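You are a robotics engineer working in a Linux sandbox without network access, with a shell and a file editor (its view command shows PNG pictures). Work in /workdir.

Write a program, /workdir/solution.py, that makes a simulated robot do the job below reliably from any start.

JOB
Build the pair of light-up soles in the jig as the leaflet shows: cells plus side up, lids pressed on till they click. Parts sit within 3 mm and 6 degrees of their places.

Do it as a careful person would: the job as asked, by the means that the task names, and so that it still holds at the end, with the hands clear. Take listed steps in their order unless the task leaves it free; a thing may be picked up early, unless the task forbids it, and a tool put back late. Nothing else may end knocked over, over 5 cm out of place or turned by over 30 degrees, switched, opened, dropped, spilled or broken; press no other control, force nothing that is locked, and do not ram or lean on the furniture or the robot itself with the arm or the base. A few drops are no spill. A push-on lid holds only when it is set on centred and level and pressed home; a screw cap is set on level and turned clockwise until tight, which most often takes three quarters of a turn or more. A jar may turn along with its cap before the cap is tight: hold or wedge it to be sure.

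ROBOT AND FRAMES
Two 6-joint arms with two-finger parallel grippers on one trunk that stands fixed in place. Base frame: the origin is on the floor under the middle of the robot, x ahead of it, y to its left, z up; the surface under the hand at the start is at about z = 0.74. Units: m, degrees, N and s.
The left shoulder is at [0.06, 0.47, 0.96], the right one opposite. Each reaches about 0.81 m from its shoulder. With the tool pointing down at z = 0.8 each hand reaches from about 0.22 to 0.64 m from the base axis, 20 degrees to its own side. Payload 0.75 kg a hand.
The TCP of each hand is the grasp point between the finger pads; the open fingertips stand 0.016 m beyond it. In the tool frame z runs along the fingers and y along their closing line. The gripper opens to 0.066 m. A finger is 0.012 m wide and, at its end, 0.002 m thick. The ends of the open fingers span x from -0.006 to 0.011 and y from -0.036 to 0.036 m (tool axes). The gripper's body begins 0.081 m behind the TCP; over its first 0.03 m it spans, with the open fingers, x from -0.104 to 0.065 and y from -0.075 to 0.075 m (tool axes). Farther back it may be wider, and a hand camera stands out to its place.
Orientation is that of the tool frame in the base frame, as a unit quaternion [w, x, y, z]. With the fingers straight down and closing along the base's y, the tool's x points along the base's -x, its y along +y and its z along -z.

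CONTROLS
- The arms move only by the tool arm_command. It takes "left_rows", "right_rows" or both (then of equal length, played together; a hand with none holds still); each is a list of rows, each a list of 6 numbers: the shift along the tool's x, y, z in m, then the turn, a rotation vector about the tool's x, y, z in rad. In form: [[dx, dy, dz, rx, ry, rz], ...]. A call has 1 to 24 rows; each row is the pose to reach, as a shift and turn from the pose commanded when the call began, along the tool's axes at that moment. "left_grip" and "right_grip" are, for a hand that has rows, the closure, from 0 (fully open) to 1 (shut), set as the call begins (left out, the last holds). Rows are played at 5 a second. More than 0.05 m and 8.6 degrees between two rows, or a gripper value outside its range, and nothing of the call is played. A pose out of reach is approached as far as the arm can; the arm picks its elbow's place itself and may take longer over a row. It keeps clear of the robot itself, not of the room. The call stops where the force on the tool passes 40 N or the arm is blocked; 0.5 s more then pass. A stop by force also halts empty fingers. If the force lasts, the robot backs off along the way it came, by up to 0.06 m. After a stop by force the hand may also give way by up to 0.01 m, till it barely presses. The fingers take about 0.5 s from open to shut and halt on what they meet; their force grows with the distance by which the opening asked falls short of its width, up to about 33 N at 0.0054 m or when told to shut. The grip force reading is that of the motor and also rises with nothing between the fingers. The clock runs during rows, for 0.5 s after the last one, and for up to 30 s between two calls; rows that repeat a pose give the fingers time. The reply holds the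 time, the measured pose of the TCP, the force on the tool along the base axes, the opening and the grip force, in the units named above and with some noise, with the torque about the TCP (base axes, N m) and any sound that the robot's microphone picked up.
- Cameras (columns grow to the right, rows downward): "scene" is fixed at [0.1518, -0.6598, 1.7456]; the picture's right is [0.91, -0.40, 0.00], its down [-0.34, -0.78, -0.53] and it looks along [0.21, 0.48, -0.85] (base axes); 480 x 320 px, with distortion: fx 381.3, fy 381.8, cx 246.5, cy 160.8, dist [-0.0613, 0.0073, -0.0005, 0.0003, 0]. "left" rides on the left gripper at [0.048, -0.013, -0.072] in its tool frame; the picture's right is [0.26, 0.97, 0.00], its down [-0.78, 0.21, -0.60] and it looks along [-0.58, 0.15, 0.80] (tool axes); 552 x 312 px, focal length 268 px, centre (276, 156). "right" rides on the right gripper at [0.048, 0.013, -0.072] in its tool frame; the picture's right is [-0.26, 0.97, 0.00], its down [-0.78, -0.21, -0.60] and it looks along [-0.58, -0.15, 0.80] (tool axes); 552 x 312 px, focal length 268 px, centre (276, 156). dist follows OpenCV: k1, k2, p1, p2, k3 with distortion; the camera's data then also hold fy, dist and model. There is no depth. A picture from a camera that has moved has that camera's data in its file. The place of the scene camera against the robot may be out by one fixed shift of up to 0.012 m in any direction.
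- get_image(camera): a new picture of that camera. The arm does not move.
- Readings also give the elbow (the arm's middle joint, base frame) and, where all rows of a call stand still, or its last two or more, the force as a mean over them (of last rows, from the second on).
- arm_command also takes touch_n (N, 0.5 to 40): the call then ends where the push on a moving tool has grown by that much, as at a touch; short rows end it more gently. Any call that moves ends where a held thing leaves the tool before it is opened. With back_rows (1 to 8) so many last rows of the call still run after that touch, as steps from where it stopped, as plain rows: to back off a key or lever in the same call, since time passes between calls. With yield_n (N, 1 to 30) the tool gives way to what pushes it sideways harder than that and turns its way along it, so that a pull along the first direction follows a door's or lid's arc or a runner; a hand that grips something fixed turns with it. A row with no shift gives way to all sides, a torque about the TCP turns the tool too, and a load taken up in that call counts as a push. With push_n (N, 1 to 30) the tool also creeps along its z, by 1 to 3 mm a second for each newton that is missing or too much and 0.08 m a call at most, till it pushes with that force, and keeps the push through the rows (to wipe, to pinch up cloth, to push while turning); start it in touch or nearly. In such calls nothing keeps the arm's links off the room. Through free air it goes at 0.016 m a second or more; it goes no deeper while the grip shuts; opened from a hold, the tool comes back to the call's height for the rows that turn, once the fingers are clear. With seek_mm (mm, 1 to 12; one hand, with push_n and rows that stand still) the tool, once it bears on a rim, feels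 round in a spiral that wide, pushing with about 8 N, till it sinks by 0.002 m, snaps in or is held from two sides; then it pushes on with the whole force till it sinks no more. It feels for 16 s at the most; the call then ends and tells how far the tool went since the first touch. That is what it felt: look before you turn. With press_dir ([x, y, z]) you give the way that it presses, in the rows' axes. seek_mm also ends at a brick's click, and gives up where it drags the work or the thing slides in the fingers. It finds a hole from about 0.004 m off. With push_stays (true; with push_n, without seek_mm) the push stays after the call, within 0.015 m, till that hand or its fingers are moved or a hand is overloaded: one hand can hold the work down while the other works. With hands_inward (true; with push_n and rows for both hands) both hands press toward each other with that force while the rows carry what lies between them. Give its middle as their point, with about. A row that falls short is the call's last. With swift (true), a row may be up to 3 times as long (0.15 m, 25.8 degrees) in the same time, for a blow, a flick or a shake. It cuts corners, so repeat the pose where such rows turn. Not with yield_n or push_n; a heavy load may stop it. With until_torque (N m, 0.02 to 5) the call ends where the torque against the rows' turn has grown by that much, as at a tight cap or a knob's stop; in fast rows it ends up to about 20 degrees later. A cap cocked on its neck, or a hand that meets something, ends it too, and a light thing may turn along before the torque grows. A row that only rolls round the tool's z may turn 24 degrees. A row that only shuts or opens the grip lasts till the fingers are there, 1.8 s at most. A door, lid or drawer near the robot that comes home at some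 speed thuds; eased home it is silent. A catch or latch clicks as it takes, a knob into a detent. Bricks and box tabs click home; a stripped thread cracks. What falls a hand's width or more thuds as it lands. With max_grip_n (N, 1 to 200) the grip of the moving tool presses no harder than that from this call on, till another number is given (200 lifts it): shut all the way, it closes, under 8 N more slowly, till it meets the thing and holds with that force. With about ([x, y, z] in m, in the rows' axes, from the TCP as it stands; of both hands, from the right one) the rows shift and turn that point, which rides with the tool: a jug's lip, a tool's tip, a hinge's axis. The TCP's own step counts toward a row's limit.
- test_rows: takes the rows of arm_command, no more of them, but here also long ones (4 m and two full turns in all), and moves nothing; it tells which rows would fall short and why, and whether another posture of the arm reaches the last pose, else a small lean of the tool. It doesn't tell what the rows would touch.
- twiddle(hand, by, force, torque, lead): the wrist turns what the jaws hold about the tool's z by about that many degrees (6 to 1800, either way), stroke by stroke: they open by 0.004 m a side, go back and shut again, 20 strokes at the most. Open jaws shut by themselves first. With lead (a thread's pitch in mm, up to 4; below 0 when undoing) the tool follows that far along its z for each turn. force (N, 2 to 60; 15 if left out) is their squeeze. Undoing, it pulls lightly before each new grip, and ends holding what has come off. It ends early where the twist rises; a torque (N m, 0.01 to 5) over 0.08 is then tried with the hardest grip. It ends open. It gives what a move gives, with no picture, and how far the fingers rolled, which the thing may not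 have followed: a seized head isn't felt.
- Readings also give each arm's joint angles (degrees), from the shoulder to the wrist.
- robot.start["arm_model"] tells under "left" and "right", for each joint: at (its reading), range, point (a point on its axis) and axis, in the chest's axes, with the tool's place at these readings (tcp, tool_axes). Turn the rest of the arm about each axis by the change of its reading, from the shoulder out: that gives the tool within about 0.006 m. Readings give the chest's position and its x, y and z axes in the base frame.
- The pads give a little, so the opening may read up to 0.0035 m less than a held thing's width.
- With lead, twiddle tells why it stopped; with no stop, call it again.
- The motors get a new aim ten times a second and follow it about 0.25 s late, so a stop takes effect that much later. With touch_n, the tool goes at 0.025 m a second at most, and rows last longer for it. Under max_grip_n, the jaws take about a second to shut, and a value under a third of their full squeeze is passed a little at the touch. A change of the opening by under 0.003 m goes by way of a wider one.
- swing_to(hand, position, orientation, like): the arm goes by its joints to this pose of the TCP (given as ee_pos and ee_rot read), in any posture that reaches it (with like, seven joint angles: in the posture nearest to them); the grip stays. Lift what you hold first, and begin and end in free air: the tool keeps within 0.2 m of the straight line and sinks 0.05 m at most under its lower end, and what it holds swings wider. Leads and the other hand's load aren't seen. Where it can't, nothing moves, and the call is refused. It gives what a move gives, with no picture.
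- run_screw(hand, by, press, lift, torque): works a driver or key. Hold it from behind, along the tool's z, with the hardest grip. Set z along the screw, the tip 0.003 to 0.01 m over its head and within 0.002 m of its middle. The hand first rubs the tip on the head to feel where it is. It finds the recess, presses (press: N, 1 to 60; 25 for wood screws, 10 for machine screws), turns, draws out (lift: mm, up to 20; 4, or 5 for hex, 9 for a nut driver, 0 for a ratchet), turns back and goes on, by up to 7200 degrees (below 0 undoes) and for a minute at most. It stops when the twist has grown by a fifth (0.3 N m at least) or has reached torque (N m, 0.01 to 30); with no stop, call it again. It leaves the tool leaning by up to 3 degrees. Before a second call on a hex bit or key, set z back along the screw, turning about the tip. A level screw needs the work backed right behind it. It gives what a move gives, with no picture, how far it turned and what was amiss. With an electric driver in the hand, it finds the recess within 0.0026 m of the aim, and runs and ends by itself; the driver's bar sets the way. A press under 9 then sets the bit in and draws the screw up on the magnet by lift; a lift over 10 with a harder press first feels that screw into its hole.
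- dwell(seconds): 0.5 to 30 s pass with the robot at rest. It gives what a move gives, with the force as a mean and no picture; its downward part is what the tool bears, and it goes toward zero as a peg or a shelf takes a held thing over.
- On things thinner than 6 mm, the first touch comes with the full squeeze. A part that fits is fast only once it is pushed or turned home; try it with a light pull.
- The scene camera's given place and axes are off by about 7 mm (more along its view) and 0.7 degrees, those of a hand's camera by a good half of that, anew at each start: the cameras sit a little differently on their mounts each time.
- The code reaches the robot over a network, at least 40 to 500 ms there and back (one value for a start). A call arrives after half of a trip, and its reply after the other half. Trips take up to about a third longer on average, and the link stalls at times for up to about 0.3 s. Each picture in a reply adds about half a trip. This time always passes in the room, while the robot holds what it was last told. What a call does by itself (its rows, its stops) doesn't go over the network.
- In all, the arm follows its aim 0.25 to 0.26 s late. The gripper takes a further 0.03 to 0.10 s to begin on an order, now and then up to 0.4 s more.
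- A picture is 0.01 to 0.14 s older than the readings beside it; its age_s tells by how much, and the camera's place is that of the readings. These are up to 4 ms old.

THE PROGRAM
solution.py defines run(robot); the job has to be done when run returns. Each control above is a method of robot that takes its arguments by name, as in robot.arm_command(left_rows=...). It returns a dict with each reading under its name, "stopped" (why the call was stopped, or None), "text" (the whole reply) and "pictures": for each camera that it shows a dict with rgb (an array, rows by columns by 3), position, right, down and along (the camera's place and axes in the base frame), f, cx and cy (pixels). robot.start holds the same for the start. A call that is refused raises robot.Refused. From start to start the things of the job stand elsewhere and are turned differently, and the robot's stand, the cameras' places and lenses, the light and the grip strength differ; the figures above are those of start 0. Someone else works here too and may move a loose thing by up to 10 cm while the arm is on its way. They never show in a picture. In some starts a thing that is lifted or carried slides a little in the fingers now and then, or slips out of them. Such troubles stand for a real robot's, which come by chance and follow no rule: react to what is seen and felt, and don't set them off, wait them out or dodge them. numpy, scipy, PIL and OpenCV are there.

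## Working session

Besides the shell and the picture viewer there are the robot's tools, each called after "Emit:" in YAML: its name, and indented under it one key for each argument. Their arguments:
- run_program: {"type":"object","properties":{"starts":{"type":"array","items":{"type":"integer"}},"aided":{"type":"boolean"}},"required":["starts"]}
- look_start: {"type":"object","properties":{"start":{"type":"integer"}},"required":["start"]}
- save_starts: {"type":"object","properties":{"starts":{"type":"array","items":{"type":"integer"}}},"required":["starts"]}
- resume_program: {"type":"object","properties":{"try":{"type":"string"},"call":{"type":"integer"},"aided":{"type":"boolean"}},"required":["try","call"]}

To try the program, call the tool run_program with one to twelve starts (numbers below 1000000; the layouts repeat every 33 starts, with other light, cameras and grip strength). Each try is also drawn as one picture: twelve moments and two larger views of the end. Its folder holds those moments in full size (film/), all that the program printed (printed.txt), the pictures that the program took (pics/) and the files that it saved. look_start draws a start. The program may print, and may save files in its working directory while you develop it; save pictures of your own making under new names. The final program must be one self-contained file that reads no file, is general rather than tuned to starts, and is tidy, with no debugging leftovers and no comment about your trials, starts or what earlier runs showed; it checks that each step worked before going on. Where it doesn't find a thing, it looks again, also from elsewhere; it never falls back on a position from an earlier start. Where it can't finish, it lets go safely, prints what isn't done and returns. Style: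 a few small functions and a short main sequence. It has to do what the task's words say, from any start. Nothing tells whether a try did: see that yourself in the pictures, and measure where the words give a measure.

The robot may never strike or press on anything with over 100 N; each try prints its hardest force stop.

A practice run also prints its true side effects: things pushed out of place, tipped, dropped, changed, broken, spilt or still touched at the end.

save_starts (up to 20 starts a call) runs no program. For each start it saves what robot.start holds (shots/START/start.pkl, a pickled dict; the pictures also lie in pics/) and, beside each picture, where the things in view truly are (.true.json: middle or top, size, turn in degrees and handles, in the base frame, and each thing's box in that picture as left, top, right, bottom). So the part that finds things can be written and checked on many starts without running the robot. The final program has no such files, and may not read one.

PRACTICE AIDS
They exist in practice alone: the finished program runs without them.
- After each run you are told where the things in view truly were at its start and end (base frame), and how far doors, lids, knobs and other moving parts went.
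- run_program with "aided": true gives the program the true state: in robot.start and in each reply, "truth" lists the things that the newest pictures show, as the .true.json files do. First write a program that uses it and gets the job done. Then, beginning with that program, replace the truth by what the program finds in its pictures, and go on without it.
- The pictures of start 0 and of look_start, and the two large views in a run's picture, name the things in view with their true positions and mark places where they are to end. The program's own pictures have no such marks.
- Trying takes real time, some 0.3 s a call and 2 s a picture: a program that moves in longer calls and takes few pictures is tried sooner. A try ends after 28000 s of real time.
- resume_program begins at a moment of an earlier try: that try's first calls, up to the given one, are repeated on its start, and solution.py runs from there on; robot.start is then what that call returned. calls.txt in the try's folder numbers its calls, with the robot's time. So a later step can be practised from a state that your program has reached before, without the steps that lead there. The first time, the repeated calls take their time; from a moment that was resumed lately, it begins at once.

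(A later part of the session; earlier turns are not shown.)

```bash
cd /workdir; sed -n 620,1130p dev/final.py
```

```text
        return hidden

    def observe(self, view, thing, start=None, enough=0.4, reaches=None, least=0.55):
        """Learns from a thing's edges in the newest picture. Tells whether it was seen where it could be."""
        H = self.slopes(view, thing.T, thing.slot)
        spread = H @ self.P @ H.T
        blur = view.f * np.sqrt(np.trace(spread[:3, :3])) / norm(thing.top - view.camera[:3, 3])
        reaches = reaches or np.geomspace(np.clip(3 * blur, 4, 15), 2, 4 + 2 * (blur > 2.5))
        start = thing.T if start is None else start
        d, after, share, count = fit([(view, view.camera, self.hidden(view, thing, start))], thing.shape, thing.T,
                                     spread, start, thing.foot, reaches)
        surprise = d @ np.linalg.solve(spread, d)
        if share < least - 0.12 * (thing.kind == "cell") or count < enough * min(100, len(thing.shape.rim)) or surprise > 40:
            return False
        gain = self.P @ H.T @ inv(spread)
        change = gain @ d
        self.P -= gain @ (spread - after) @ gain.T
        self.P = (self.P + self.P.T) / 2
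        self.errors += change[:36]
        for t in self.things:
            t.T = t.T @ untwist(change[t.slot])
        self.locate(view)
        return True

    def find_again(self, view, thing):
        """Looks for a fitted part as far off as its play lets it be pushed."""
        known = self.P.copy()
        self.loosen(thing, 1.5)
        if not self.observe(view, thing, enough=0.5, least=0.72):
            self.P = known

    def sightings(self, view, kind, z=TABLE, doubt=LYING):
        """The parts of a kind that lie at about this height in the picture, as (score, side, pose)."""
        taken = []
        for points, outward in list(blobs(view, kind, z)):
            options = []
            if any(abs(points.mean() - at) < 0.5 * SHAPES[1][kind].radius for at in taken):
                continue
            for side in (1, -1) if kind in HANDED + ("jig",) else (1,):
                shape = SHAPES[side][kind]
                count = 2 if kind in HANDED else 1
                options += [(m, side, p, yaw) for m, p, yaw in
                            alignments(shape.holes[0] if kind == "jig" else shape.rim, points, outward, count)]
            found = []
            for misfit, side, place, yaw in sorted(options, key=lambda o: o[0]):
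                if misfit < min(o[0] for o in options) + 0.12:
                    side = 1 if kind == "jig" else side
                    shape = SHAPES[side][kind]
                    T = pose((place.real, place.imag, z), yaw * (kind not in ROUND) * Z)
                    T, score, count = self.trial(view, shape, T, doubt, reaches=(8, 6, 4, 2.5, 2))
                    if score > 0.55 and count > 0.5 * len(shape.rim) and coloured(view, kind, shape, T) > 0.7:
                        if "cushion" in kind:
                            score += mark_match(view, inv(view.camera) @ T, shape, LETTERS[side])
                        found.append((score, side, T))
            if found:
                best = max(found, key=lambda f: f[0])
                taken += [best[2][:2, 3] @ [1, 1j]] * int(best[0] > 0.75)
                yield best

    def notice(self, view, kind, z=TABLE):
        """Enters the loose parts of a kind that the picture shows. Returns them."""
        seen = []
        for score, side, T in list(self.sightings(view, kind, z)):
            others = (self.all("cell rest") + self.all("heel light") + self.all("midsole")) * (kind in ("shank", "cell"))
            others += self.all("jig") * (kind != "jig")
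            if any(t.covers(T) for t in others):
                continue
            near = [t for t in self.all(kind) if not t.seat and t is not view.arm.load
                    and norm(t.T[:2, 3] - T[:2, 3]) < 20 + t.shape.radius]
            thing = min(near, key=lambda t: norm(t.T[:2, 3] - T[:2, 3])) if near else Thing(kind, side)
            if thing in seen:
                continue
            T = thing.nearest(T) if near else T
            if not (near and side == thing.side and self.observe(view, thing, T, reaches=(3, 2))):
                if score < (thing.score - 0.15 if near else 0.55 if kind == "outsole" else 0.7):
                    continue
                thing.side, thing.score = side, score
                self.put(thing, level(T, z))
                self.observe(view, thing, T, reaches=(3, 2))
            thing.score = max(thing.score, score)
            seen.append(thing)
        return seen

# ---------------------------------------------------------------- room to move, grasps and routes

CELL = 2.5
GRID = np.stack(np.meshgrid(np.arange(0, 1000, CELL), np.arange(-850, 850, CELL), indexing="ij"), -1)
STAND_FRONT, STAND_TOP = 185, 835
DOWN = spin(Y, np.pi)
BODY = np.array([(x, y, z) for x in (-104, -50, 0, 65) for y in (-75, 0, 75) for z in (-81, -125)] +
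                [(x, y, z) for x in (30, 66) for y in (-35, 35) for z in (-62,)] +
                [(x, y, z) for x in (-50, 50) for y in (-50, 50) for z in (-200,)], float)
# Balls (x, y, z, radius) around the hand, which the robot keeps off the edge (x, z) of its own stand.
BULK = np.array([(3, 28, -80, 67), (3, -28, -80, 67), (0, 26, -19, 50), (0, -26, -19, 50), (-69, 0, -163, 89)], float)
STAND_EDGE = (150, 817)
FINGER_SKIN = np.array([(8, 0, 16), (-2, 0, 16), (8, 3, 15), (-2, 3, 15), (11, 8, 3), (-7, 8, 3), (14, 15, -12),
                        (-12, 15, -12), (24, 27, -36), (-20, 27, -36), (24, 4, -36), (-20, 4, -36)], float)
# How far below a part's top the fingertips go.
DEPTHS = {"outsole": 7.5, "midsole": 6.5, "toe cushion": 5, "ball cushion": 5, "shank": 3.5, "heel light": 6,
          "cell": 4.2, "lid": 3.8}
# By how many degrees a part is tipped to go in, and the directions of the corners that may go first.
LEADS = {"outsole": (6, [270, 85]), "midsole": (6, [270, 85]), "ball cushion": (10, [60, 140, 240, 320]),
         "toe cushion": (10, [90, 220, 340]), "heel light": (8, [45, 135, 225, 315]), "lid": (12, range(0, 360, 15))}
Grasp = namedtuple("Grasp", "T width opening cost")
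Leg = namedtuple("Leg", "side grasp target last")


def chords(kind, side):
    """Lines along which the fingers can close on a part: (cost, middle, span), with points as complex numbers."""
    shape = SHAPES[side][kind]
    edge = np.isin(shape.group, (0, 2) if "sole" in kind else (0,))
    points, outward = shape.points[edge, :2] @ [1, 1j], shape.normals[edge, :2] @ [1, 1j]
    i, j = np.triu_indices(len(points), 1)
    span, middle = points[i] - points[j], (points[i] + points[j]) / 2
    slant = np.maximum(abs(np.angle(outward[i] / span)), abs(np.angle(-outward[j] / span)))
    wall = abs(span) < 13
    outer = (shape.group[edge][i] == 0) & (shape.group[edge][j] == 0)
    cost = (slant / rad(14)) ** 2 + (abs(middle) / 0.8 / shape.radius) ** 2 + 0.8 * wall + (abs(span) - 61).clip(0) / 3
    cost += 2 * (kind == "heel light") * (abs(span) > 40) + ("sole" not in kind) * (slant > rad(5)) * (2 + slant / rad(4))
    square = (slant < rad(13 if "sole" in kind else 16.5)) & (wall | outer) & (abs(span) < OPEN - 3)
    found, apart = [], 0.24 if "sole" in kind else 0.1
    for k in sorted(np.flatnonzero(square), key=cost.__getitem__):
        if all(abs(middle[k] - m) > 22 or abs(np.sin(np.angle(span[k] / s))) > apart for _, m, s in found):
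            found.append((cost[k], middle[k], span[k]))
    return found


def hands_at(point, angles):
    """Poses with the fingertips at a point, closing along these angles and leaning about that line, and the leans' costs."""
    angle, flip, lean = (a.ravel() for a in np.meshgrid(angles, (0, 180), np.r_[-48:-30:3, -30:31:6, 33:49:3]))
    turns = spin(Z, angle + rad(flip - 90)) @ spin(Y, rad(lean)) @ DOWN
    a, b = np.moveaxis(carry(turns, FINGER_EDGE[1:3] * [1, 0, 1]), 1, 0)
    touch = a + np.clip(0.5 + (lean[:, None] - 6) / 50, 0.15, 0.85) * (b - a)
    touch[:, 2] = np.minimum(a[:, 2], b[:, 2])
    return pose(point - touch) @ turns, ((lean - 6) / 22) ** 2


@cache
def grasps(kind, side):
    """All the ways to hold a part, in its frame, as one Grasp of arrays."""
    found = []
    for cost, middle, span in chords(kind, side):
        width = abs(span)
        shallow = kind == "midsole" and width < 13
        z = SHAPES[side][kind].height - (4.6 if shallow else DEPTHS[kind])
        found += [(T, width, min(OPEN, width + 14), cost + 1.5 * shallow + lean * (1 + 2 * shallow))
                  for T, lean in zip(*hands_at(np.array([middle.real, middle.imag, z]), [np.angle(span)]))]
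    return Grasp(*map(np.array, zip(*found)))


def leads(thing):
    return [np.array([np.cos(a) * thing.side, np.sin(a), 0]) for a in rad(LEADS[thing.kind][1])]


def tipped(thing, way):
    """A part's pose against home, with the corner that lies this way in its place and the rest tipped up."""
    rim = at_height(thing.shape.rim * (0.8 if thing.kind == "lid" else 1), 0)
    corner = rim[np.argmax(rim @ way)]
    return pose(corner) @ spin(np.cross(Z, way), rad(LEADS[thing.kind][0])) @ pose(-corner)


def skin(width):
    half = FINGER_SKIN + np.multiply.outer(width, Y / 2)[..., None, :]
    return np.concatenate([half, half * [1, -1, 1]], -2)


def lookup(grid, points):
    at = np.clip(np.round((points[..., :2] - GRID[0, 0]) / CELL), 0, np.array(grid.shape) - 1).astype(int)
    return grid[at[..., 0], at[..., 1]]


def area(T, *curves):
    mask = np.zeros(GRID.shape[:2], np.uint8)
    for curve in curves:
        at = (carry(T, curve)[:, :2] - GRID[0, 0]) / CELL
        cv2.fillPoly(mask, [np.int32(at[:, ::-1].round())], 1)
    return mask > 0


def footprint(thing, margin=0.0):
    return area(thing.T, *(at_height(grown(thing.shape.rim, margin), z) for z in (0, thing.shape.height)))


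def disc(radius):
    return cv2.getStructuringElement(cv2.MORPH_ELLIPSE, (2 * int(radius / CELL) + 1,) * 2)


class Room:
    """Heights of what the hand must stay above, and where the mat is free."""

    def __init__(self, world):
        self.world = world
        self.mat = np.zeros(GRID.shape[:2], bool)
        self.fixed = np.where(GRID[..., 0] > 610, 1010.0, TABLE + 40)

    def note(self, view):
        points = carry(inv(view.camera), at_height(GRID.reshape(-1, 2), TABLE))
        self.mat |= (view.shows(view.pixels(points), ~view.mat) & (points[:, 2] > 50)).reshape(self.mat.shape)

    def settle(self, jig):
        """Whatever is neither mat nor a part, beside or behind the jig, counts as tall."""
        for thing in self.world.things:
            self.mat |= footprint(thing, 20)
        self.mat = cv2.morphologyEx(np.uint8(self.mat), cv2.MORPH_CLOSE, disc(25)) > 0
        beyond = GRID[..., 0] - jig.T[0, 3]
        depth = cv2.distanceTransform(np.uint8(~self.mat & (beyond > 130)), cv2.DIST_L2, 3) * CELL
        self.fixed = TABLE + np.where(depth > 0, np.minimum(70 + 1.8 * depth, 275), 0)

    def heights(self, skip=None):
        """Two maps: a close one for the fingers and a wide one for the rest of the hand."""
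        close = np.where(GRID[..., 0] < STAND_FRONT, STAND_TOP, self.fixed).astype(np.float32)
        for thing in self.world.things:
            if thing is not skip:
                close = np.where(footprint(thing, 1), np.maximum(close, np.float32(thing.top[2])), close)
        for rest in self.world.all("cell rest"):
            post = area(rest.T, at_height(circle(10), 0))
            close[post] = close[post].clip(TABLE + REST_HEIGHT)
        return close, cv2.dilate(close, disc(8))

    def free_spots(self, thing, room=14):
        """Poses in which a part can be put down with room around it: on the mat, or resting level on the work."""
        ground = np.where(self.mat & (self.fixed <= TABLE) & (GRID[..., 0] > STAND_FRONT), TABLE, 2000).astype(np.float32)
        for t in sorted(self.world.things, key=lambda t: t.top[2]):
            if t.kind == "jig" or t.seat and "sole" in t.kind:
                ground[footprint(t)] = t.top[2]
                ground[area(t.T, *(at_height(grown(hole, -1.5), 0) for hole in t.shape.holes))] -= 5
            elif t is not thing:
                ground[footprint(t)] = 2000
        x, y, yaw = np.mgrid[220:700:20, -440:441:25, 0:360:360 if thing.kind in ROUND else 20].reshape(3, -1)
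        spots = pose(np.c_[x, y, 0 * x], np.outer(rad(yaw), Z))
        inner = at_height(np.r_[thing.shape.rim[::4], thing.shape.rim[::6] / 2], 0)
        z = lookup(cv2.dilate(ground, disc(room)), carry(spots, inner)).max(1)
        spots, z = spots[z < 2000], z[z < 2000]
        borne = lookup(ground, carry(spots, at_height(thing.shape.rim, 0))) > z[:, None] - 1
        reach = thing.shape.rim @ circle(8)[::2].T
        firm = np.all([(borne & (r > 0.3 * r.max())).any(1) for r in reach.T], axis=0)
        return raised(spots, z)[firm if "sole" in thing.kind else borne.all(1)]


def clearance(heights, T, points):
    points = carry(T, points)
    return (points[..., 2] - lookup(heights, points)).min(-1)


def strain(world, side, heights, T, width, sink=1.5):
    """How awkward hand poses are, with the way down to them; infinite where they can't be taken.

    The fingers may lie up to `sink` too low, for a part that drops the last of its way.
    """
    margin = np.minimum(joint_margin(world.joints(side, T)), joint_margin(world.joints(side, raised(T, 45))))
    cost, reached = np.full(margin.shape, np.inf), margin > 0
    T, width, margin = T[reached], np.broadcast_to(width, margin.shape)[reached], margin[reached]
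    low, body = -clearance(heights[0], T, skin(width)), clearance(heights[1], T, BODY)
    stand = (norm((carry(T, BULK[:, :3])[..., ::2] - STAND_EDGE).clip(0), axis=-1) - BULK[:, 3]).min(-1)
    cramped = 0.8 * np.exp(-margin / rad(8)) + 4 * np.exp(-margin / rad(1.7))
    tight = low.clip(0) / 8 + (7 - body).clip(0) / 2 + ((16 - stand).clip(0) / 10) ** 2
    cost[reached] = np.where((body > 0) & (low < sink), cramped + tight, np.inf)
    return cost


def doubts(thing, side, T):
    """What grasps cost more for being like those that have come to nothing."""
    return sum(np.exp(-2 * norm((T - leg.grasp.T)[..., :3, :3], axis=(-2, -1))) for leg in thing.tried if leg.side == side)


def route(room, thing, goal):
    """The first leg of the cheapest way to get a part to its goal: straight there, or with a stop on the mat.

    A part that lies askew always stops on the mat.
    """
    world, heights, options = room.world, room.heights(thing), grasps(thing.kind, thing.side)
    goals, count = thing.alike(goal), len(options.cost)

    def costs_at(poses, widths, sink):
        return np.hstack([options.cost + doubts(thing, side, options.T)
                          + strain(world, side, heights, poses[:, None] @ options.T, widths, sink) for side in (1, -1)])

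    def leg(k, spot=None):
        target = goals[ends[:, k].argmin()] if spot is None else spot
        return Leg(1 if k < count else -1, Grasp(*(field[k % count] for field in options)), target, spot is None)

    def at_spots(costs, spots, breadth):
        best = np.array([k for half in (0, count) for k in half + np.argsort(costs[half:half + count])[:breadth]])
        table = np.full((len(best), len(spots)), np.inf)
        for row, cost, (side, grasp, _, _) in zip(table, costs[best], map(leg, best)):
            near = (norm(spots[:, :3, 3] - shoulder(side), axis=1) < 830) & (cost < np.inf)
            row[near] = cost + 0.5 * strain(world, side, heights, spots[near] @ grasp.T, grasp.opening)
        return table.min(0), best[table.argmin(0)]

    sink = DEPTHS[thing.kind] + 8 * (thing.kind in ("cell", "heel light"))
    starts = costs_at(thing.T[None], options.opening, 1.5 + thing.askew * DEPTHS[thing.kind] / 3)[0]
    ends = costs_at(goals, options.width + 4, sink)
    if "cushion" in thing.kind:
        tips = goal @ np.array([tipped(thing, way) for way in leads(thing)])
        ends = np.minimum(ends, 3 + costs_at(tips, options.width + 4, sink).min(0))
    direct = 0.3 * starts + ends.min(0) + 1000 * thing.askew
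    cheapest, first_leg = direct.min(), leg(direct.argmin())
    for enough, space, breadth in ((2.5, 14, 12), (7, 8, 70)):
        spots = room.free_spots(thing, space) if cheapest > enough else []
        if len(spots):
            (first, givers), (second, takers) = (at_spots(c, spots, breadth) for c in (0.4 * starts, 1.3 * ends.min(0)))
            costs = 2.6 - space / 10 + first + second + 0.5 * (spots[:, 2, 3] > TABLE + 1)
            costs += norm(spots[:, :2, 3] - goal[:2, 3], axis=1) / 2000
            costs += 3 * (norm(spots[:, :2, 3] - thing.T[:2, 3], axis=1) < 10)
            if costs.min() < cheapest:
                cheapest, first_leg = costs.min(), leg(givers[costs.argmin()], spots[costs.argmin()])
    if cheapest == np.inf:
        raise Trouble(f"the {thing.kind} is out of reach")
    return first_leg


def somersault(room, cell):
    """The leg that takes a cell with the hand leaning one way and stands it on its edge with the hand leaning the other."""
    heights, spots, found = room.heights(cell), room.free_spots(cell, 40), []
    spots = spots[spots[:, 2, 3] < TABLE + 1][::5] @ spin(Z, yaw_of(cell.T))
    for grasp in (Grasp(*fields) for fields in zip(*grasps("cell", 1)) if abs(fields[0][2, 0]) > 0.55):
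        upright = raised(spots @ spin(grasp.T[:3, 1], -rad(84) * np.sign(grasp.T[2, 0])), cell.shape.radius - 1.5)
        for side in (1, -1):
            cost = grasp.cost + doubts(cell, side, grasp.T)
            cost += strain(room.world, side, heights, (cell.T @ grasp.T)[None], grasp.opening)[0]
            if cost < np.inf:
                costs = cost + strain(room.world, side, heights, upright @ grasp.T, grasp.opening)
                found.append((costs.min(), Leg(side, grasp, upright[costs.argmin()], False)))
    cost, leg = min(found, key=lambda f: f[0], default=(np.inf, None))
    if cost == np.inf:
        raise Trouble("the cell can't be turned plus side up")
    return leg


# ---------------------------------------------------------------- moving an arm

# A joint comes to rest this far past its command under the arm's weight, and this far short of it by friction.
SAG, SAG_PER_MM = rad([0, 0.5, -0.15, -0.1, 0.1, 0.1]), rad([0, 0.2, -0.1, 0, 0.05, 0]) / 150
FRICTION = rad([0.05, 0.9, 0.45, 0.45, 0.5, 0.25])
CRUISE = TABLE + 70
SLIP = np.r_[0.3, 0.2, 0.3, rad([0.8, 1.5, 0.5])]


def between(q0, q1, step):
    """Even steps of the joints, none of which takes the hand farther than a row may."""
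    T = forward(1, np.linspace(q0, q1, 13))
    moves = np.array([twist(inv(a) @ b) for a, b in zip(T, T[1:])])
    count = 12 * max(norm(moves[:, :3], axis=1).max() / step, norm(moves[:, 3:], axis=1).max() / 0.13)
    return list(np.linspace(q0, q1, int(count) + 2)[1:])


def cut_short(reply):
    return reply["stopped"] or "short" in reply["text"]


class Arm:
    def __init__(self, robot, room, side):
        self.robot, self.room, self.world, self.side = robot, room, room.world, side
        self.name = "left" if side > 0 else "right"
        self.mount, self.load, self.hold, self.grasped = given_mount(side), None, None, None
        self.read(robot.start)
        self.aim, self.bias = self.q, np.zeros(6)
        self.home = pose((320, 470 * side, 930)) @ DOWN

    def read(self, reply):
        self.q = inverse(self.side, tool_pose(reply, self.name))
        self.width = 1000 * reply[self.name + "_gripper_width"]

    @property
    def T(self):
        return self.world.hand(self.side, self.q)

    def hear(self, reply):
        for line in reply["text"].splitlines():
            if line.startswith("heard") and any(sound in line for sound in ("snap", "click", "pop")):
                self.world.click = "pop" not in line
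        return reply

    def lead(self, start, goal):
        """What to add to the joints' command so that they come to rest at the goal."""
        reach = norm((forward(self.side, goal)[:3, 3] - shoulder(self.side))[:2])
        return FRICTION * np.tanh((goal - start) / rad(0.3)) - SAG - SAG_PER_MM * max(reach - 450, -100) + self.bias

    def rows(self, path):
        moves = inv(forward(self.side, self.aim)) @ forward(self.side, np.array(path))
        return np.array([twist(T) for T in moves]) * np.r_[[0.001] * 3, 1, 1, 1]

    def meets_itself(self, T):
        """Whether the robot's own body bars the way to a pose nearby."""
        return "body" in self.robot.test_rows(**{self.name + "_rows": self.rows([self.joints(T)]).tolist()})["text"]

    def play(self, stops, width=None, **options):
        """Sends the joints through these stops, the fingers going to `width` first. Returns the last reply."""
        stops = list(np.clip(stops, *ENDS))
        path = [q for a, b in zip([self.aim] + stops, stops) for q in between(a, b, 32 if self.load else 46)]
        if width is not None:
            options[self.name + "_grip"] = float(1 - np.clip(width / OPEN, 0, 1))
        while path:
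            rows = self.rows(path[:24])
            count = np.argmax(np.r_[norm(rows[:, 3:], axis=1), 9] > 1.6)
            options[self.name + "_rows"] = rows[:count].tolist()
            reply = self.hear(self.robot.arm_command(**options))
            self.read(reply)
            self.aim, path = path[count - 1], path[count:]
            if cut_short(reply):
                self.aim = self.q
                if self.load and "left the tool" in reply["text"]:
                    raise Lost
                break
        return reply

    def grip(self, width, force=200):
        """Moves the fingers, with the joints' command eased so that the hand neither creeps on nor presses."""
        for _ in range(2):
            eased = (self.aim + self.q + self.lead(self.q, self.q)) / 2
            if not self.play([eased] * 3, width, max_grip_n=force)["stopped"]:
                break

    def empty(self):
        self.read(self.hear(self.robot.dwell(seconds=0.5)))
        return self.width < 1.2

    def within_reach(self, T):
        """The pose, leant outward about the fingertips as far as the shoulder and the elbow need it."""
        tips = carry(T, 16 * Z[None])[0]
        axis = np.cross(tips - shoulder(self.side), Z)
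        poses = pose(tips) @ spin(axis / norm(axis), rad(np.arange(0, 15, 0.5))) @ pose(-tips) @ T
        q = self.world.joints(self.side, poses)
        return poses[np.argmax(np.minimum(HIGH[1] - q[:, 1], q[:, 2] - LOW[2] + rad(3)).clip(max=0))]

    def joints(self, T):
        """The joints for a pose near the present one."""
        return self.q + (self.world.joints(self.side, self.within_reach(T)) - self.q + np.pi) % (2 * np.pi) - np.pi

    def glide(self, T, free=True):
        """Goes down to a pose at a steady pace.

        In free air a small miss is the joints' lag, and a large one means that the robot has cut a command short.
        """
        goal, length = self.joints(T), norm((T - self.T)[:3, 3])
        if length > 90:
            raise Lost
        stops = np.linspace(self.q, goal, int(length / 5) + 2)[1:] + self.lead(self.q, goal)
        reply = self.play(list(stops) + [stops[-1]] * 2)
        miss, free = (self.T - self.world.hand(self.side, goal))[:3, 3], free and not cut_short(reply)
        if free and norm(miss) > 11:
            self.aim = inverse(self.side, pose(miss) @ forward(self.side, self.aim))
        elif free:
            self.bias = np.clip(self.bias + (0.5 if length > 20 else 0.2) * (goal - self.q), -rad(1.2), rad(1.2))

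    def trace(self, poses, rows):
        """Goes through poses in so many rows each."""
        stops = [self.q] + [self.joints(T) for T in poses]
        return self.play([q + self.lead(a, b) for a, b, n in zip(stops, stops[1:], rows)
                          for q in np.linspace(a, b, n + 1)[1:]])

    def rise(self, height):
        """Goes straight up, the first bit slowly."""
        goals = [self.joints(T) for T in raised(self.T, np.minimum([2, 6, 14, 30, height, height], height))]
        self.play(goals + self.lead(self.q, goals[-1]))

    def lowest(self):
        """Points of the fingers and their load, in the hand's frame."""
        return np.vstack([skin(self.width)] + ([carry(self.hold, self.load.shape.hull)] if self.load else []))

    def travel(self, T, width=None):
        """Goes to a pose in free air, over everything that is known."""
        heights, points = self.room.heights(self.load)[1], self.lowest()
        climb = CRUISE - 10 - carry(self.T, points)[:, 2].min()
        if climb > 8:
            self.rise(climb + 10)
        ends = np.array([self.T, T := self.within_reach(T)])
        above = [list(self.world.joints(self.side, raised(ends, height))) for height in (40, 90)]
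        inward = [self.world.joints(self.side, pose((x - 1) * (ends[:, :3, 3] - shoulder(self.side)) * [1, 1, 0] + 60 * Z) @ ends)
                  for x in (0.85, 0.6)]
        goal, home = self.world.joints(self.side, np.array([T, self.home]))

        def room_along(stops):
            path = np.array([q for a, b in zip([self.q] + stops, stops) for q in between(a, b, 25)])
            hands = self.world.hand(self.side, path)
            room = np.minimum(clearance(heights, hands, points), clearance(heights, hands, BODY))
            return min(room[:-1].min(initial=22), 22) - 100 * (joint_margin(path).min() < -0.02)

        ways = [[]] + above + [list(way) for way in inward] + [[above[0][0], home, above[0][1]]]
        stops = max((way + [goal] for way in ways), key=room_along)
        stops[-1] = goal + self.lead(([self.q] + stops)[-2], goal)
        self.play(stops + stops[-1:], width)

    def picture(self):
        """A picture taken with the hand at rest, and the joints then."""
        for _ in range(4):
            before, picture = self.T, self.hear(self.robot.get_image(camera=self.name))["pictures"][self.name]
            self.q = inverse(self.side, picture_pose(picture) @ inv(given_mount(self.side)))
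            if norm((self.T - before)[:3, 3]) < 1.5:
                break
        return picture, self.q

    def view(self, picture, q):
        view = View(picture, self.mount, self.width)
        self.world.begin(view, self, q)
        return view

    def look(self):
        view = self.view(*self.picture())
        if self.load and not self.follow(view):
            raise Lost
        return view

    def follow(self, view):
        """Finds how the load sits in the fingers now. A slip is believed only if it fits clearly better."""
        about, fits = adjoint(inv(self.grasped) @ pose(13 * Z)), []
        for scale, doubt, reaches in ((1, 0, (4, 2.5, 2)), (5, 0.12, (7, 4, 2.5, 2)), (12, 0.18, (16, 11, 7, 4, 2.5, 2))):
            spread = about @ np.diag((scale * SLIP) ** 2) @ about.T
            d, _, share, _ = fit([(view, self.mount, view.fingers)], self.load.shape, self.grasped, spread, None, IN_AIR, reaches)
            fits.append((share - doubt, scale, d))
        share, scale, d = max(fits, key=lambda f: f[0])
```

```bash
cd /workdir; sed -n 1130,1714p dev/final.py
```

```text
        share, scale, d = max(fits, key=lambda f: f[0])
        if share < 0.4:
            return False
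        self.hold = self.grasped @ untwist(d)
        if scale > 1:
            self.grasped = self.hold
        return True

    def viewpoint(self, point, distance, slant=0.0, others=()):
        """The handiest pose that shows a point at about this slant, from another side than the other views do.

        Returns it with its cost.
        """
        heading = np.arctan2(*(point - shoulder(self.side))[1::-1])
        aside, lean, roll, farther = np.mgrid[-30:31:30, -24:49:12, 0:360:30, 0:3].reshape(4, -1)
        turns = spin(Z, heading + rad(aside)) @ spin(Y, -rad(lean)) @ DOWN @ spin(Z, rad(roll))
        aimed = pose(carry(self.mount, np.outer(distance * 1.25 ** farther, (0, -0.15, 1))))
        T = pose(point) @ turns @ inv(aimed)

        def slants(cameras):
            rays = point - cameras[..., :3, 3]
            return rays[..., :2] / norm(rays, axis=-1, keepdims=True)

        costs = strain(self.world, self.side, self.room.heights(), T, OPEN, -35) + 2 * farther
        costs += (3 + 20 * slant) * (norm(slants(T @ self.mount), axis=1) - slant) ** 2
        costs += 0.25 * norm(self.world.joints(self.side, T) - self.q, axis=1)
        for view in others:
            costs += 3 * np.exp(-(norm(slants(T @ self.mount) - slants(view.camera), axis=1) / 0.6) ** 2)
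        return T[costs.argmin()], costs.min()


# ---------------------------------------------------------------- finding the parts

ORDER = ("outsole", "midsole", "ball cushion", "toe cushion", "shank", "heel light", "cell", "lid")
SOUGHT = ("jig", "cell rest", "outsole", "midsole", "ball cushion", "toe cushion", "shank", "heel light", "lid")
ASKEW = np.r_[3, 3, 3, rad([9, 9, 4])]
ON_REST = np.r_[1.5, 1.5, LYING[2:]]
FALLEN = np.r_[8, 8, 10, rad([12, 12, 12])]
SURVEY = [(310, 500), (300, 270), (290, 50), (450, 30), (470, 270), (480, 510), (650, 500), (650, 280), (620, 80)]
SPOTS = at_height(np.mgrid[230:731:50, -600:601:50].reshape(2, -1).T, TABLE)


class Job:
    def __init__(self, robot):
        self.world = World()
        self.room = Room(self.world)
        self.arms = {side: Arm(robot, self.room, side) for side in (1, -1)}
        self.busy = None

    @property
    def jig(self):
        return max(self.world.all("jig"), key=lambda t: t.score)

    def use(self, side):
        """Gives the bench to one arm."""
        if self.busy not in (None, self.arms[side]):
            self.busy.travel(self.busy.home)
        self.busy = self.arms[side]
        return self.busy

    def scan(self, view):
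        for kind in SOUGHT:
            self.world.notice(view, kind)
        for shank in self.loose("shank", 1):
            if not shank.askew and any(t.covers(shank.T, -5) for t in self.world.all("midsole")):
                self.world.things.remove(shank)
        self.room.note(view)

    def glances(self, points, distance):
        """Pictures of one place after another, each from another side than the last."""
        views = []
        for point in points:
            arm = self.viewer(point)
            T, cost = arm.viewpoint(point, distance, 0, views)
            if cost < np.inf:
                arm.travel(T, OPEN)
                views = [self.look(arm)]
                yield views[0]

    def sweep(self, shown):
        """Scans the bench, each picture aimed at the spot that has been shown least."""
        def least_shown():
            spot = SPOTS[shown.argmin()]
            shown[norm(SPOTS - spot, axis=1) < 60] += 0.5
            return spot

        for view in self.glances((least_shown() for _ in range(30)), 280):
            self.scan(view)
            shown += view.takes_in(SPOTS)
            yield view

    def survey(self):
        shown = norm(SPOTS - SPOTS.mean(0), axis=1) / 2000
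        for arm in sorted(self.arms.values(), key=lambda arm: -arm.side * arm.T[1, 3]):
            arm.travel(arm.home, OPEN)
        for side in (1, -1):
            arm, shots = self.use(side), []
            for x, y in SURVEY:
                T, cost = arm.viewpoint(np.array([x, y * side, TABLE]), 300)
                if cost < np.inf:
                    arm.travel(T)
                    shots.append(arm.picture())
            arm.mount = fit_mount([View(p, arm.mount, OPEN) for p, _ in shots], arm.mount, OPEN)
            for shot in shots[3:] + shots[2::-1]:
                self.scan(view := arm.view(*shot))
                shown += view.takes_in(SPOTS)
        for count, _ in enumerate(self.sweep(shown), 1):
            if count >= 4 and all(len(self.world.all(kind)) >= 2 - (kind == "jig") for kind in SOUGHT):
                break
        if not self.world.all("jig"):
            raise Trouble("no jig is to be found")
        for rest in self.world.all("cell rest"):
            self.world.put(Thing("cell", 1), raised(rest.T, REST_HEIGHT), ON_REST)

    def seat_for(self, kind, side):
        """The thing that a part goes into, and the part's pose in its frame."""
        if kind == "outsole":
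            return self.jig, pose((*JIG_POCKET * [side, 1], 7.9))
        if kind in POCKETS:
            base, local = "midsole", pose((*np.multiply(POCKETS[kind][0], [side, 1]), 12.2 * (kind != "heel light")))
        else:
            base, height = {"midsole": ("outsole", 4.1), "cell": ("heel light", 9), "lid": ("heel light", 13)}[kind]
            local = pose(height * Z)
        if not self.fitted(base, side):
            raise Trouble(f"the {base} must go in first")
        return self.fitted(base, side)[0], local

    def fitted(self, kind, side):
        return [t for t in self.world.all(kind) if t.fitted and t.side == side]

    def loose(self, kind, side):
        return [t for t in self.world.all(kind) if not t.seat and (t.side == side or kind not in HANDED)]

    def viewer(self, point):
        """Gives the bench to the arm that sees a point best."""
        return self.use(min(self.arms, key=lambda s: self.arms[s].viewpoint(point, 200)[1] + (self.arms[s] is not self.busy)))

    def look(self, arm):
        """A picture, which is also tied to the jig and to what lies in it."""
        view = arm.look()
        covered = [t.seat for t in self.world.all("midsole") if t is not arm.load]
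        for thing in self.world.things:
            if thing.kind in ("jig", "cell rest") or thing.fitted and thing.shape.holes and thing not in covered:
                if not self.world.observe(view, thing, enough=0.18) and thing.fitted:
                    self.world.find_again(view, thing)
        return view

    def triangulate(self, thing, starts, doubt):
        """Finds from three sides how a part lies near one of these poses, the first being the likeliest."""
        self.world.put(thing, starts[0], doubt)
        arm, views = self.viewer(thing.top), []
        for _ in range(3):
            T, cost = arm.viewpoint(thing.top, 135 + thing.shape.radius, 0.55, views)
            if cost < np.inf:
                arm.travel(T, OPEN)
                views.append(self.look(arm))
        fits = []
        for T in starts if views else []:
            looks = [(view, view.camera, self.world.hidden(view, thing, T)) for view in views]
            d, _, share, count = fit(looks, thing.shape, T, np.diag(doubt ** 2), None, thing.foot, np.geomspace(2.5 * doubt[2], 2, 5))
            T = T @ untwist(d)
            colour = np.median([coloured(view, thing.kind, thing.shape, T) for view in views])
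            fits.append((share * (count > 0.5 * len(thing.shape.rim) and colour > 0.5) - 0.04 * bool(fits), T))
        share, T = max(fits, key=lambda f: f[0], default=(0, starts[0]))
        self.world.put(thing, T, ASKEW / 2)
        return share > 0.6

    def plus_up(self, cell):
        """Looks for the plus on a cell."""
        seen = False
        for view in self.glances([cell.top] * 3, 140):
            if cell.seat or self.world.observe(view, cell):
                seen = True
                if plus_contrast(view, cell) > 0.12:
                    return True
        if not seen:
            raise Lost
        return False

    def examine(self, thing):
        """Finds how a part lies that has turned up again, or drops it from the list. Tells whether it is there."""
        T, askew, thing.askew = thing.T, thing.askew, True
        leans = raised(T, 5) @ spin(at_height(circle(2), 0), min(0.4, 15 / thing.shape.radius))
        if not self.triangulate(thing, [T, raised(T, 8), raised(T, -8), *leans], FALLEN / 2):
            self.world.things.remove(thing)
        elif not askew and abs(thing.T[2, 3] - T[2, 3]) < 2.5 and norm(thing.T[2, :2]) < min(0.15, 3 / thing.shape.radius):
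            thing.askew = False
            self.world.put(thing, level(thing.T, T[2, 3]), np.r_[2, 2, ON_REST[2:]])
        return thing in self.world.things

    def fallen(self, view, kind):
        """Enters a part that lies unknown on top of something, if there is one."""
        for _, side, T in list(self.world.sightings(view, kind, TABLE + 22, FALLEN)):
            thing = Thing(kind, side)
            thing.T, thing.askew = T, True
            unknown = all(norm((t.T - T)[:2, 3]) > 12 for t in self.world.all(kind))
            if unknown and any(t.covers(T, thing.shape.radius + 5) for t in self.world.things) and self.examine(thing):
                return

    def cells(self, view):
        """Enters the cells that a picture shows on the mat, on a rest or fallen at its foot."""
        self.world.notice(view, "cell")
        places = [(REST_HEIGHT * Z, ON_REST)] + [(p, ASKEW) for d in (32, 44, 56) for p in at_height(circle(d)[::4], 2)]
        for rest in self.world.all("cell rest"):
            if view.takes_in(rest.T[None, :3, 3])[0]:
                fits = [self.world.trial(view, SHAPES[1]["cell"], rest.T @ pose(p), doubt) for p, doubt in places]
                best = np.argmax([share * (count > 25) + 0.2 * (i == 0) for i, (_, share, count) in enumerate(fits)])
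                T, share, _ = fits[best]
                if share > 0.6 and all(norm((t.T - T)[:2, 3]) > 15 for t in self.world.all("cell")):
                    self.world.put(cell := Thing("cell", 1), T, places[best][1])
                    cell.askew = best > 0

    def search(self, kind, side, near):
        """Looks for a part that is missing, from the place where it was last known outward."""
        known = set(self.loose(kind, side))
        for view in self.sweep(norm(SPOTS[:, :2] - near[:2, 3], axis=1) / 200):
            if kind == "cell":
                self.cells(view)
            if not [thing for thing in set(self.loose(kind, side)) - known if self.examine(thing)]:
                self.fallen(view, kind)
            if set(self.loose(kind, side)) - known:
                return
        if not self.loose(kind, side):
            raise Trouble(f"no {kind} is to be found")

    # ------------------------------------------------------------ carrying the parts

    def hold_on(self, view, thing, grasp):
        """A part's pose in the fingers, which may have pushed or turned it. Unseen, it counts as centred by them."""
        for by in (2, 6):
            self.world.loosen(thing, by)
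            if self.world.observe(view, thing):
                return inv(view.hand) @ thing.T
        hold = inv(view.hand) @ thing.T
        return pose(-(hold @ grasp.T)[1, 3] * Y) @ hold

    def pick(self, thing, leg):
        """Takes hold of a part and lifts it. Returns the arm."""
        arm, grasp = self.use(leg.side), leg.grasp

        def above(height):
            return raised(thing.T @ grasp.T, height)

        def sight():
            view, planned, side = self.look(arm), thing.T, thing.side
            if "cushion" in thing.kind and not thing.askew:
                self.world.notice(view, thing.kind)
            change = twist(inv(planned) @ thing.T)
            if thing.side != side or norm(change[:3]) > 15 or norm(change[3:]) > 0.3 or not self.world.observe(view, thing):
                raise Lost

        thing.tried.append(leg)
        arm.travel(above(28) @ pose(-35 * Z), grasp.opening)
        if arm.meets_itself(above(-6)):
            thing.tried.append(leg)
            raise Lost
        sight()
        arm.glide(above(28))
        allowance, on_mat = np.zeros(3), thing.top[2] - DEPTHS[thing.kind] < TABLE
        for tries in range(6):
            sight()
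            arm.glide(pose(allowance) @ above(0), free=False)
            miss = ((arm.T - above(0)) @ [3, 0, 16, 1])[:3]
            if on_mat:
                miss[2] -= np.clip(miss[2], 0, 1.7)
            if abs(miss[2]) < 1.3 + tries / 4 and abs(miss @ arm.T[:3, 0]) < 2.5:
                break
            allowance -= 0.6 * np.clip(miss, -6, [6, 6, 3 - 2.5 * (miss[2] > DEPTHS[thing.kind] - 1 > 3)])
            allowance[2] = max(allowance[2], -2 if on_mat else -4.5)
            self.world.loosen(thing, 1)
            arm.rise(26)
        arm.grip(0, 15 if thing.kind == "cell" else 200)
        view = self.look(arm)
        if abs(arm.width - grasp.width) > 2 + grasp.width / 10:
            arm.grip(grasp.opening)
            thing.tried.append(leg)
            raise Lost
        arm.hold = arm.grasped = self.hold_on(view, thing, grasp)
        arm.load, thing.askew = thing, False
        arm.rise(55)
        arm.look()
        return arm

    def let_go(self, arm, T, doubt):
        thing, arm.load = arm.load, None
        arm.grip(arm.width + (5 if thing.kind == "cell" else 8))
        self.world.put(thing, T, doubt)
        arm.rise(55)

    def set_down(self, arm, spot):
        arm.travel(raised(spot, 55) @ inv(arm.hold))
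        for height in (22, -1):
            self.look(arm)
            tips = carry(spot @ inv(arm.hold), skin(arm.width))[:, 2].min()
            arm.glide(raised(spot, max(height, TABLE - tips)) @ inv(arm.hold), free=height > 0)
        self.let_go(arm, level(arm.T @ arm.hold, spot[2, 3]), np.r_[2, 2, LYING[2:5], 0.06])

    def free_spot(self, arm):
        """The handiest spot of the mat for the held part."""
        spots = self.room.free_spots(arm.load, 20)
        poses = raised(spots, 2) @ inv(arm.grasped)
        costs = strain(self.world, arm.side, self.room.heights(arm.load), poses, arm.width + 8, 4)
        return spots[np.argmin(costs + norm((poses - arm.T)[:, :3, 3], axis=1) / 200 + spots[:, 2, 3] / 5)]

    def unload(self, arm):
        """Lets go, low over the mat, of a part whose place in the fingers isn't known."""
        with suppress(Lost):
            if not arm.empty():
                T = raised(self.free_spot(arm), 2) @ inv(arm.grasped)
                arm.travel(raised(T, 55))
                arm.glide(T, free=False)
        arm.load = None
        arm.grip(arm.width + 12)

    def put_on_rest(self, cell):
        """Takes a cell toward a free rest, where slanting fingers can reach round it. Tells whether it could."""
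        others = [t for t in self.world.all("cell") if t is not cell]
        for rest in sorted(self.world.all("cell rest"), key=lambda rest: norm(rest.top - cell.top)):
            with suppress(Trouble):
                if not any(rest.covers(t.T) for t in others):
                    leg = route(self.room, cell, raised(rest.T, REST_HEIGHT))
                    self.set_down(self.pick(cell, leg), leg.target)
                    cell.tried.pop()
                    return True
        return False

    def turn_over(self, cell):
        """Stands a cell on its edge, drags it past upright and lets it fall on its other face."""
        if cell.T[2, 3] < TABLE + 5 and self.put_on_rest(cell):
            return
        leg = somersault(self.room, cell)
        arm = self.pick(cell, leg)
        T, ahead = leg.target @ inv(arm.hold), leg.target[:3, 2] * [1, 1, 0]
        arm.travel(raised(T, 55))
        for height in (22, -1.5):
            arm.glide(raised(T, height), free=height > 0)
        arm.trace([pose(step * ahead - (1 + 0.4 * step) * Z) @ T for step in (5, 10, 15)], [4, 4, 4])
        self.let_go(arm, level(pose(13 * ahead) @ leg.target, TABLE), LYING)
        raise Lost

    def room_to_sink(self, arm, thing):
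        """The height above home at which the fingertips come to bear on the seat."""
        return max(0, thing.seat.top[2] - carry(thing.goal @ inv(arm.hold), skin(arm.width))[:, 2].min())

    def descend(self, arm, thing, local, allowance=(0, 0, 0)):
        """Brings the held part down to a pose that is given against its home, looking on the way."""
        arm.travel(raised(thing.goal @ local, 55) @ inv(arm.hold))
        self.look(arm)
        arm.glide(raised(thing.goal @ local, 24) @ inv(arm.hold))
        self.look(arm)
        arm.glide(pose(allowance) @ thing.goal @ local @ inv(arm.hold), free=False)

    def hook_in(self, arm, thing, attempt, allowance):
        """Dips a corner of the held part into the seat and draws it against the walls.

        Then lays the part level, if the arm can. Tells whether it did.
        """
        depth, heights = thing.depth, self.room.heights(thing)

        def hand(shift, local=np.eye(4)):
            return thing.goal @ pose(shift) @ local @ inv(arm.hold)

        def cost(way):
            T = hand(depth * Z, tipped(thing, way))
            fingers = carry(T, skin(arm.width))[:, 2].min() - thing.seat.top[2]
            reach = norm(carry(T, 16 * Z[None]) - carry(thing.goal, thing.shape.radius * way[None]))
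            return strain(self.world, arm.side, heights, T[None], arm.width, 20)[0] + max(0, 4 - fingers) / 2 + reach / 80

        ways = sorted(leads(thing), key=cost)
        if cost(ways[0]) == np.inf:
            raise Lost
        way = ways[attempt % 2] if cost(ways[1]) < cost(ways[0]) + 1 else ways[0]
        self.descend(arm, thing, pose((depth - 4.5) * Z - 3 * way) @ tipped(thing, way))
        poses = [hand(3 * way + (depth - 5.5) * Z, tipped(thing, way))]
        levelled = joint_margin(self.world.joints(arm.side, hand(0 * Z))) > 0
        if levelled:
            floor = min(depth - 4.5, self.room_to_sink(arm, thing)) - 3
            poses += [hand(2 * way + (depth - 6) * Z), hand(0.5 * way + floor * Z)]
        drawn = pose(allowance + 1.5 * ("cushion" in thing.kind) * thing.goal[:3, :3] @ way)
        arm.trace(drawn @ np.array(poses + [raised(poses[-1], -0.5)]), [5, 8, 4, 2])
        self.stirred(thing)
        return levelled

    def insert(self, arm, thing):
        """Works the held part into its seat, or sets a thin one over it, to drop in. Tells whether that went well."""
        allowance, self.world.click = np.zeros(3), False
        for attempt in range(4):
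            levelled = thing.kind in LEADS and self.hook_in(arm, thing, attempt, allowance)
            if thing.kind not in LEADS:
                self.descend(arm, thing, pose((self.room_to_sink(arm, thing) - 1) * Z), allowance)
            if self.clicked(thing):
                return True
            self.look(arm)
            T = arm.T @ arm.hold
            sunk = np.clip(thing.depth - thing.proud(T), 0, 3) * levelled
            ok = thing.astray(T) < 1.3 + 0.4 * attempt + sunk and not ("sole" in thing.kind and levelled and sunk < 2)
            if ok:
                return True
            allowance[:2] -= (0.7 if levelled else 0.5) * np.clip((T - thing.goal)[:2, 3], -4, 4)
            arm.rise(thing.depth + 45)
        return False

    def carry_on(self, thing, seat, local):
        """Takes a part along the next leg of its way: to a stop on the mat, or into its seat."""
        self.room.settle(self.jig)
        if thing.kind == "cell" and not thing.askew and not self.plus_up(thing):
            return self.turn_over(thing)
        leg = route(self.room, thing, seat.T @ local)
        arm = self.pick(thing, leg)
        if not leg.last:
            self.set_down(arm, leg.target)
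            thing.tried.pop()
            return
        thing.seat, thing.local = seat, local @ spin(Z, yaw_of(inv(seat.T @ local) @ leg.target))
        try:
            went_in = self.insert(arm, thing)
        except Lost:
            if not (went_in := thing.astray(arm.T @ arm.hold) < 25 and arm.empty()):
                raise
        if went_in:
            self.let_go(arm, thing.goal, ASKEW)
            return self.stirred(thing)
        thing.seat = None
        thing.tried.append(leg)
        self.set_down(arm, self.free_spot(arm))

    # ------------------------------------------------------------ seeing a part home

    def stirred(self, thing):
        for t in thing.stack()[1:-1]:
            self.world.loosen(t, 0.5)

    def clicked(self, thing):
        return thing.kind == "lid" and self.world.click

    def inspect(self, thing):
        """Finds how a part lies at its seat: home, on top, twisted, with one side on the rim, or as it last did."""
        rim, starts = at_height(thing.shape.rim, 0), [pose(), pose(thing.depth * Z), inv(thing.goal) @ thing.T]
        starts += [pose(thing.depth * Z, turn / thing.shape.radius * Z) for turn in (-6, 6)]
        for way in at_height(circle(4) / 2, 0):
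            low, length = rim[np.argmin(rim @ way)], np.ptp(rim @ way)
            for lift in (0, thing.depth / 3)[:1 + (thing.depth > 12)]:
                lean = spin(np.cross(way, Z), min(thing.depth / length, 0.45))
                starts.append(pose(low + 2 * way + lift * Z) @ lean @ pose(-low))
        if not self.triangulate(thing, thing.goal @ np.array(starts), ASKEW * 0.6):
            raise Lost

    def fingertips(self, point, angles):
        """The handiest arm and pose for touching a point with the shut fingers."""
        poses, leans = hands_at(point, angles)
        heights = self.room.heights()
        costs = {side: leans + strain(self.world, side, heights, poses, 0, 30) + 0.4 * (arm is not self.busy)
                 for side, arm in self.arms.items()}
        side = min(costs, key=lambda s: costs[s].min())
        if costs[side].min() == np.inf:
            raise Trouble("a place is out of reach")
        return self.use(side), poses[costs[side].argmin()]

    def touch(self, arm, thing, T):
        """Brings the shut fingers down to a pose that is given against a thing's seat."""
        local = inv(thing.goal) @ T
        arm.travel(raised(T, 55), 0)
        for height in (24, 0):
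            self.look(arm)
            arm.glide(raised(thing.goal @ local, height), free=height > 0)
        return thing.goal @ local

    def nudge(self, thing, extra):
        """Pushes the side of a part that rides on the rim of its seat inward."""
        outline = carry(inv(thing.goal) @ thing.T, at_height(thing.shape.rim, 0))
        outward = normals(thing.shape.rim)
        over = np.sum((outline[:, :2] - thing.shape.rim) * outward, 1)
        i = np.argmax(gaussian_filter1d(over + 0.5 * outline[:, 2], 2, mode="wrap"))
        way = thing.goal[:3, :2] @ outward[i]
        edge = carry(thing.T, at_height(thing.shape.rim[i:i + 1], thing.shape.height))[0]
        floor = max(t.top[2] for t in thing.stack()[1:])
        arm, T = self.fingertips(np.r_[edge[:2], floor + np.clip((edge[2] - floor) / 4, 0.5, 3)], np.arctan2(way[1], way[0]) + rad([-30, 0, 30]))
        body = carry(T, np.linspace(skin(0), np.roll(skin(0), -4, 0), 8)[:, np.r_[0:4, 12:16]].reshape(-1, 3))
        front = np.max((edge - body[body[:, 2] < edge[2] + 1]) @ way, initial=2)
        T = self.touch(arm, thing, pose((front + 3.5) * way) @ T)
        end = pose(-(6 + extra + np.clip(over[i], 1, 5)) * way) @ T
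        arm.trace([end, pose(-0.5 * way) @ end, raised(pose(4 * way) @ end, 4)], [8, 2, 3])
        arm.rise(45)
        self.stirred(thing)

    def press(self, lid):
        """Presses the middle of a lid ever harder, till it clicks."""
        arm, T = self.fingertips(lid.top, rad(np.arange(0, 180, 20)))
        T = self.touch(arm, lid, T)
        start = arm.aim - arm.joints(T)
        for depth in range(5, 40, 5):
            reply = arm.play([start + arm.joints(raised(T, ahead - depth)) for ahead in (2, 0, 0)])
            if self.clicked(lid) or reply["stopped"] or reply[arm.name + "_wrist_force"][2] > 27 or norm((arm.T - T)[:2, 3]) > 6:
                break
        arm.trace([raised(T, 1), raised(T, 45)], [4, 3])
        self.stirred(lid)

    def settle(self, thing):
        """Checks a part that was let go at its seat and helps it home. Tells whether it is.

        The microphone can miss a click, so a lid also counts as home if it lies right down after a firm press.
        """
        extra, before = 0, np.inf
        allowed = {"cell": thing.depth - 2, "lid": -3}.get(thing.kind, min(thing.depth / 2, 3))
        for attempt in range(6):
            if not self.clicked(thing):
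                self.inspect(thing)
            astray, proud = thing.astray(thing.T), thing.proud(thing.T)
            extra, before = extra + 3 * (proud > before - 1), proud
            if self.clicked(thing) or -3 < proud < allowed and astray < 3:
                self.world.put(thing, level(thing.T, thing.goal[2, 3]), np.r_[0.6, 0.6, LYING[2:5], 0.6 / thing.shape.radius])
                thing.fitted = True
                return True
            if thing.kind == "lid" and (astray < 3 if proud < 2.3 else astray < 2 and attempt % 2 == 0):
                self.press(thing)
                allowed = 1 if allowed < 0 else 2.3
            elif astray > 7 or attempt == 5 or extra > 9:
                break
            else:
                self.nudge(thing, extra)
        thing.seat, thing.askew = None, True
        return False

    def install(self, kind, side):
        """Brings one part home, whatever becomes of it on the way."""
        seat, local = self.seat_for(kind, side)
        thing, tried = None, []
        if kind == "lid" and not self.fitted("cell", side):
            raise Trouble("the cell must go in first")
        for _ in range(20):
            if thing is None:
                if not self.loose(kind, side):
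                    self.search(kind, side, self.jig.T)
                thing = max(self.loose(kind, side), key=lambda t: (t.askew, t.T[1, 3] * side))
                thing.side, thing.tried = side, tried
                home = thing.nearest(seat.T @ local)
                if norm((thing.T - home)[:2, 3]) < 7 and thing.T[:3, 0] @ home[:3, 0] > 0.95:
                    thing.seat, thing.local = seat, inv(seat.T) @ home
            try:
                if not thing.seat:
                    self.carry_on(thing, seat, local)
                if thing.seat and self.settle(thing):
                    break
            except Lost:
                near = thing.T
                if self.busy.load:
                    self.unload(self.busy)
                    near = self.busy.T
                self.world.things.remove(thing)
                thing = None
                self.search(kind, side, near)
            except Trouble:
                if thing.seat or len(self.loose(kind, side)) < 2:
                    raise
                self.world.things.remove(thing)
                thing = None
        else:
            raise Trouble(f"the {kind} won't go in")
        if kind == "cell" and not self.plus_up(thing):
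            raise Trouble("the cell shows no plus")

    def clear(self):
        """Puts down what a hand still holds and takes the hands away from the work."""
        for arm in sorted(self.arms.values(), key=lambda arm: arm is not self.busy):
            with suppress(Trouble, arm.robot.Refused):
                if arm.load:
                    self.unload(arm)
                arm.travel(arm.home, OPEN)


def run(robot):
    job = Job(robot)
    try:
        job.survey()
    except (Trouble, robot.Refused) as trouble:
        print(f"Nothing is done: {trouble}.")
        return job.clear()
    for kind in ORDER:
        for side, name in ((1, "left"), (-1, "right")):
            try:
                job.install(kind, side)
            except (Trouble, robot.Refused) as trouble:
                print(f"Not done: the {name} {kind}, as {trouble}.")
                job.clear()
    job.clear()
```

```bash
cd /workdir; ls runs/026_start78 runs/026_start78/film | head -50; ls runs/026_start78/pics | wc -l; ls runs | tail -30; df -h /workdir | tail -1; cat dev/ph.py; cat dev/ov.py
```

```text
runs/026_start78:
ballcushion-1.pkl.gz
ballcushion1.pkl.gz
calls.txt
cell-1.pkl.gz
cell1.pkl.gz
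film
film.png
heellight-1.pkl.gz
heellight1.pkl.gz
lid-1.pkl.gz
lid1.pkl.gz
log.txt
midsole-1.pkl.gz
midsole1.pkl.gz
notes.pkl
outsole-1.pkl.gz
outsole1.pkl.gz
ov
pics
printed.txt
shank-1.pkl.gz
shank1.pkl.gz
solution.py
survey.pkl.gz
toecushion-1.pkl.gz
toecushion1.pkl.gz

runs/026_start78/film:
00_0s.png
01_42s.png
02_99s.png
03_143s.png
04_204s.png
05_317s.png
06_451s.png
07_693s.png
08_813s.png
09_951s.png
10_1173s.png
11_1351s.png
648
024_start40
024_start41
024_start43
024_start46
024_start47
024_start55
024_start57
025_start58
025_start59
025_start60
025_start61
025_start62
025_start63
025_start64
025_start65
026_start67
026_start69
026_start70
026_start75
026_start77
026_start78
026_start81
026_start82
026_start83
026_start84
026_start85
026_start88
fake20
fake21
fake23
/dev/vda        252G  8.9G   73G  11% /
import sys,glob
sys.path.insert(0,'/workdir/dev')
from devlib import *
for d in sorted(glob.glob(f'/workdir/runs/{sys.argv[1]}_start*')):
    try: job=restore(d+'/survey.pkl.gz')
    except Exception as e: print(d,e);continue
    for k in SOUGHT:
        ts=job.world.all(k)
        if len(ts)!=2-(k=='jig'): print(d[-7:],k,[(t.T[:3,3].round().tolist(),round(float(t.score),2)) for t in ts])
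import sys,cv2,numpy as np,glob,os
# ov.py RUN cols scale n1 n2 ... (or a-b)
d=glob.glob(f'/workdir/runs/{sys.argv[1]}')[0];cols=int(sys.argv[2]);sc=float(sys.argv[3]);have=sorted(int(os.path.basename(f)[:-4]) for f in glob.glob(d+'/ov/*.jpg'));N=[]
for a in sys.argv[4:]:
    lo,hi=(a.split('-')*2)[:2];N+=[n for n in have if int(lo)<=n<=int(hi)]
L=[cv2.resize(cv2.imread(f'{d}/ov/{n}.jpg'),None,fx=sc,fy=sc,interpolation=cv2.INTER_AREA) for n in N];print(N)
while len(L)%cols:L.append(L[0]*0)
cv2.imwrite('/workdir/v/a.png',np.vstack([np.hstack(L[i:i+cols]) for i in range(0,len(L),cols)]))
```

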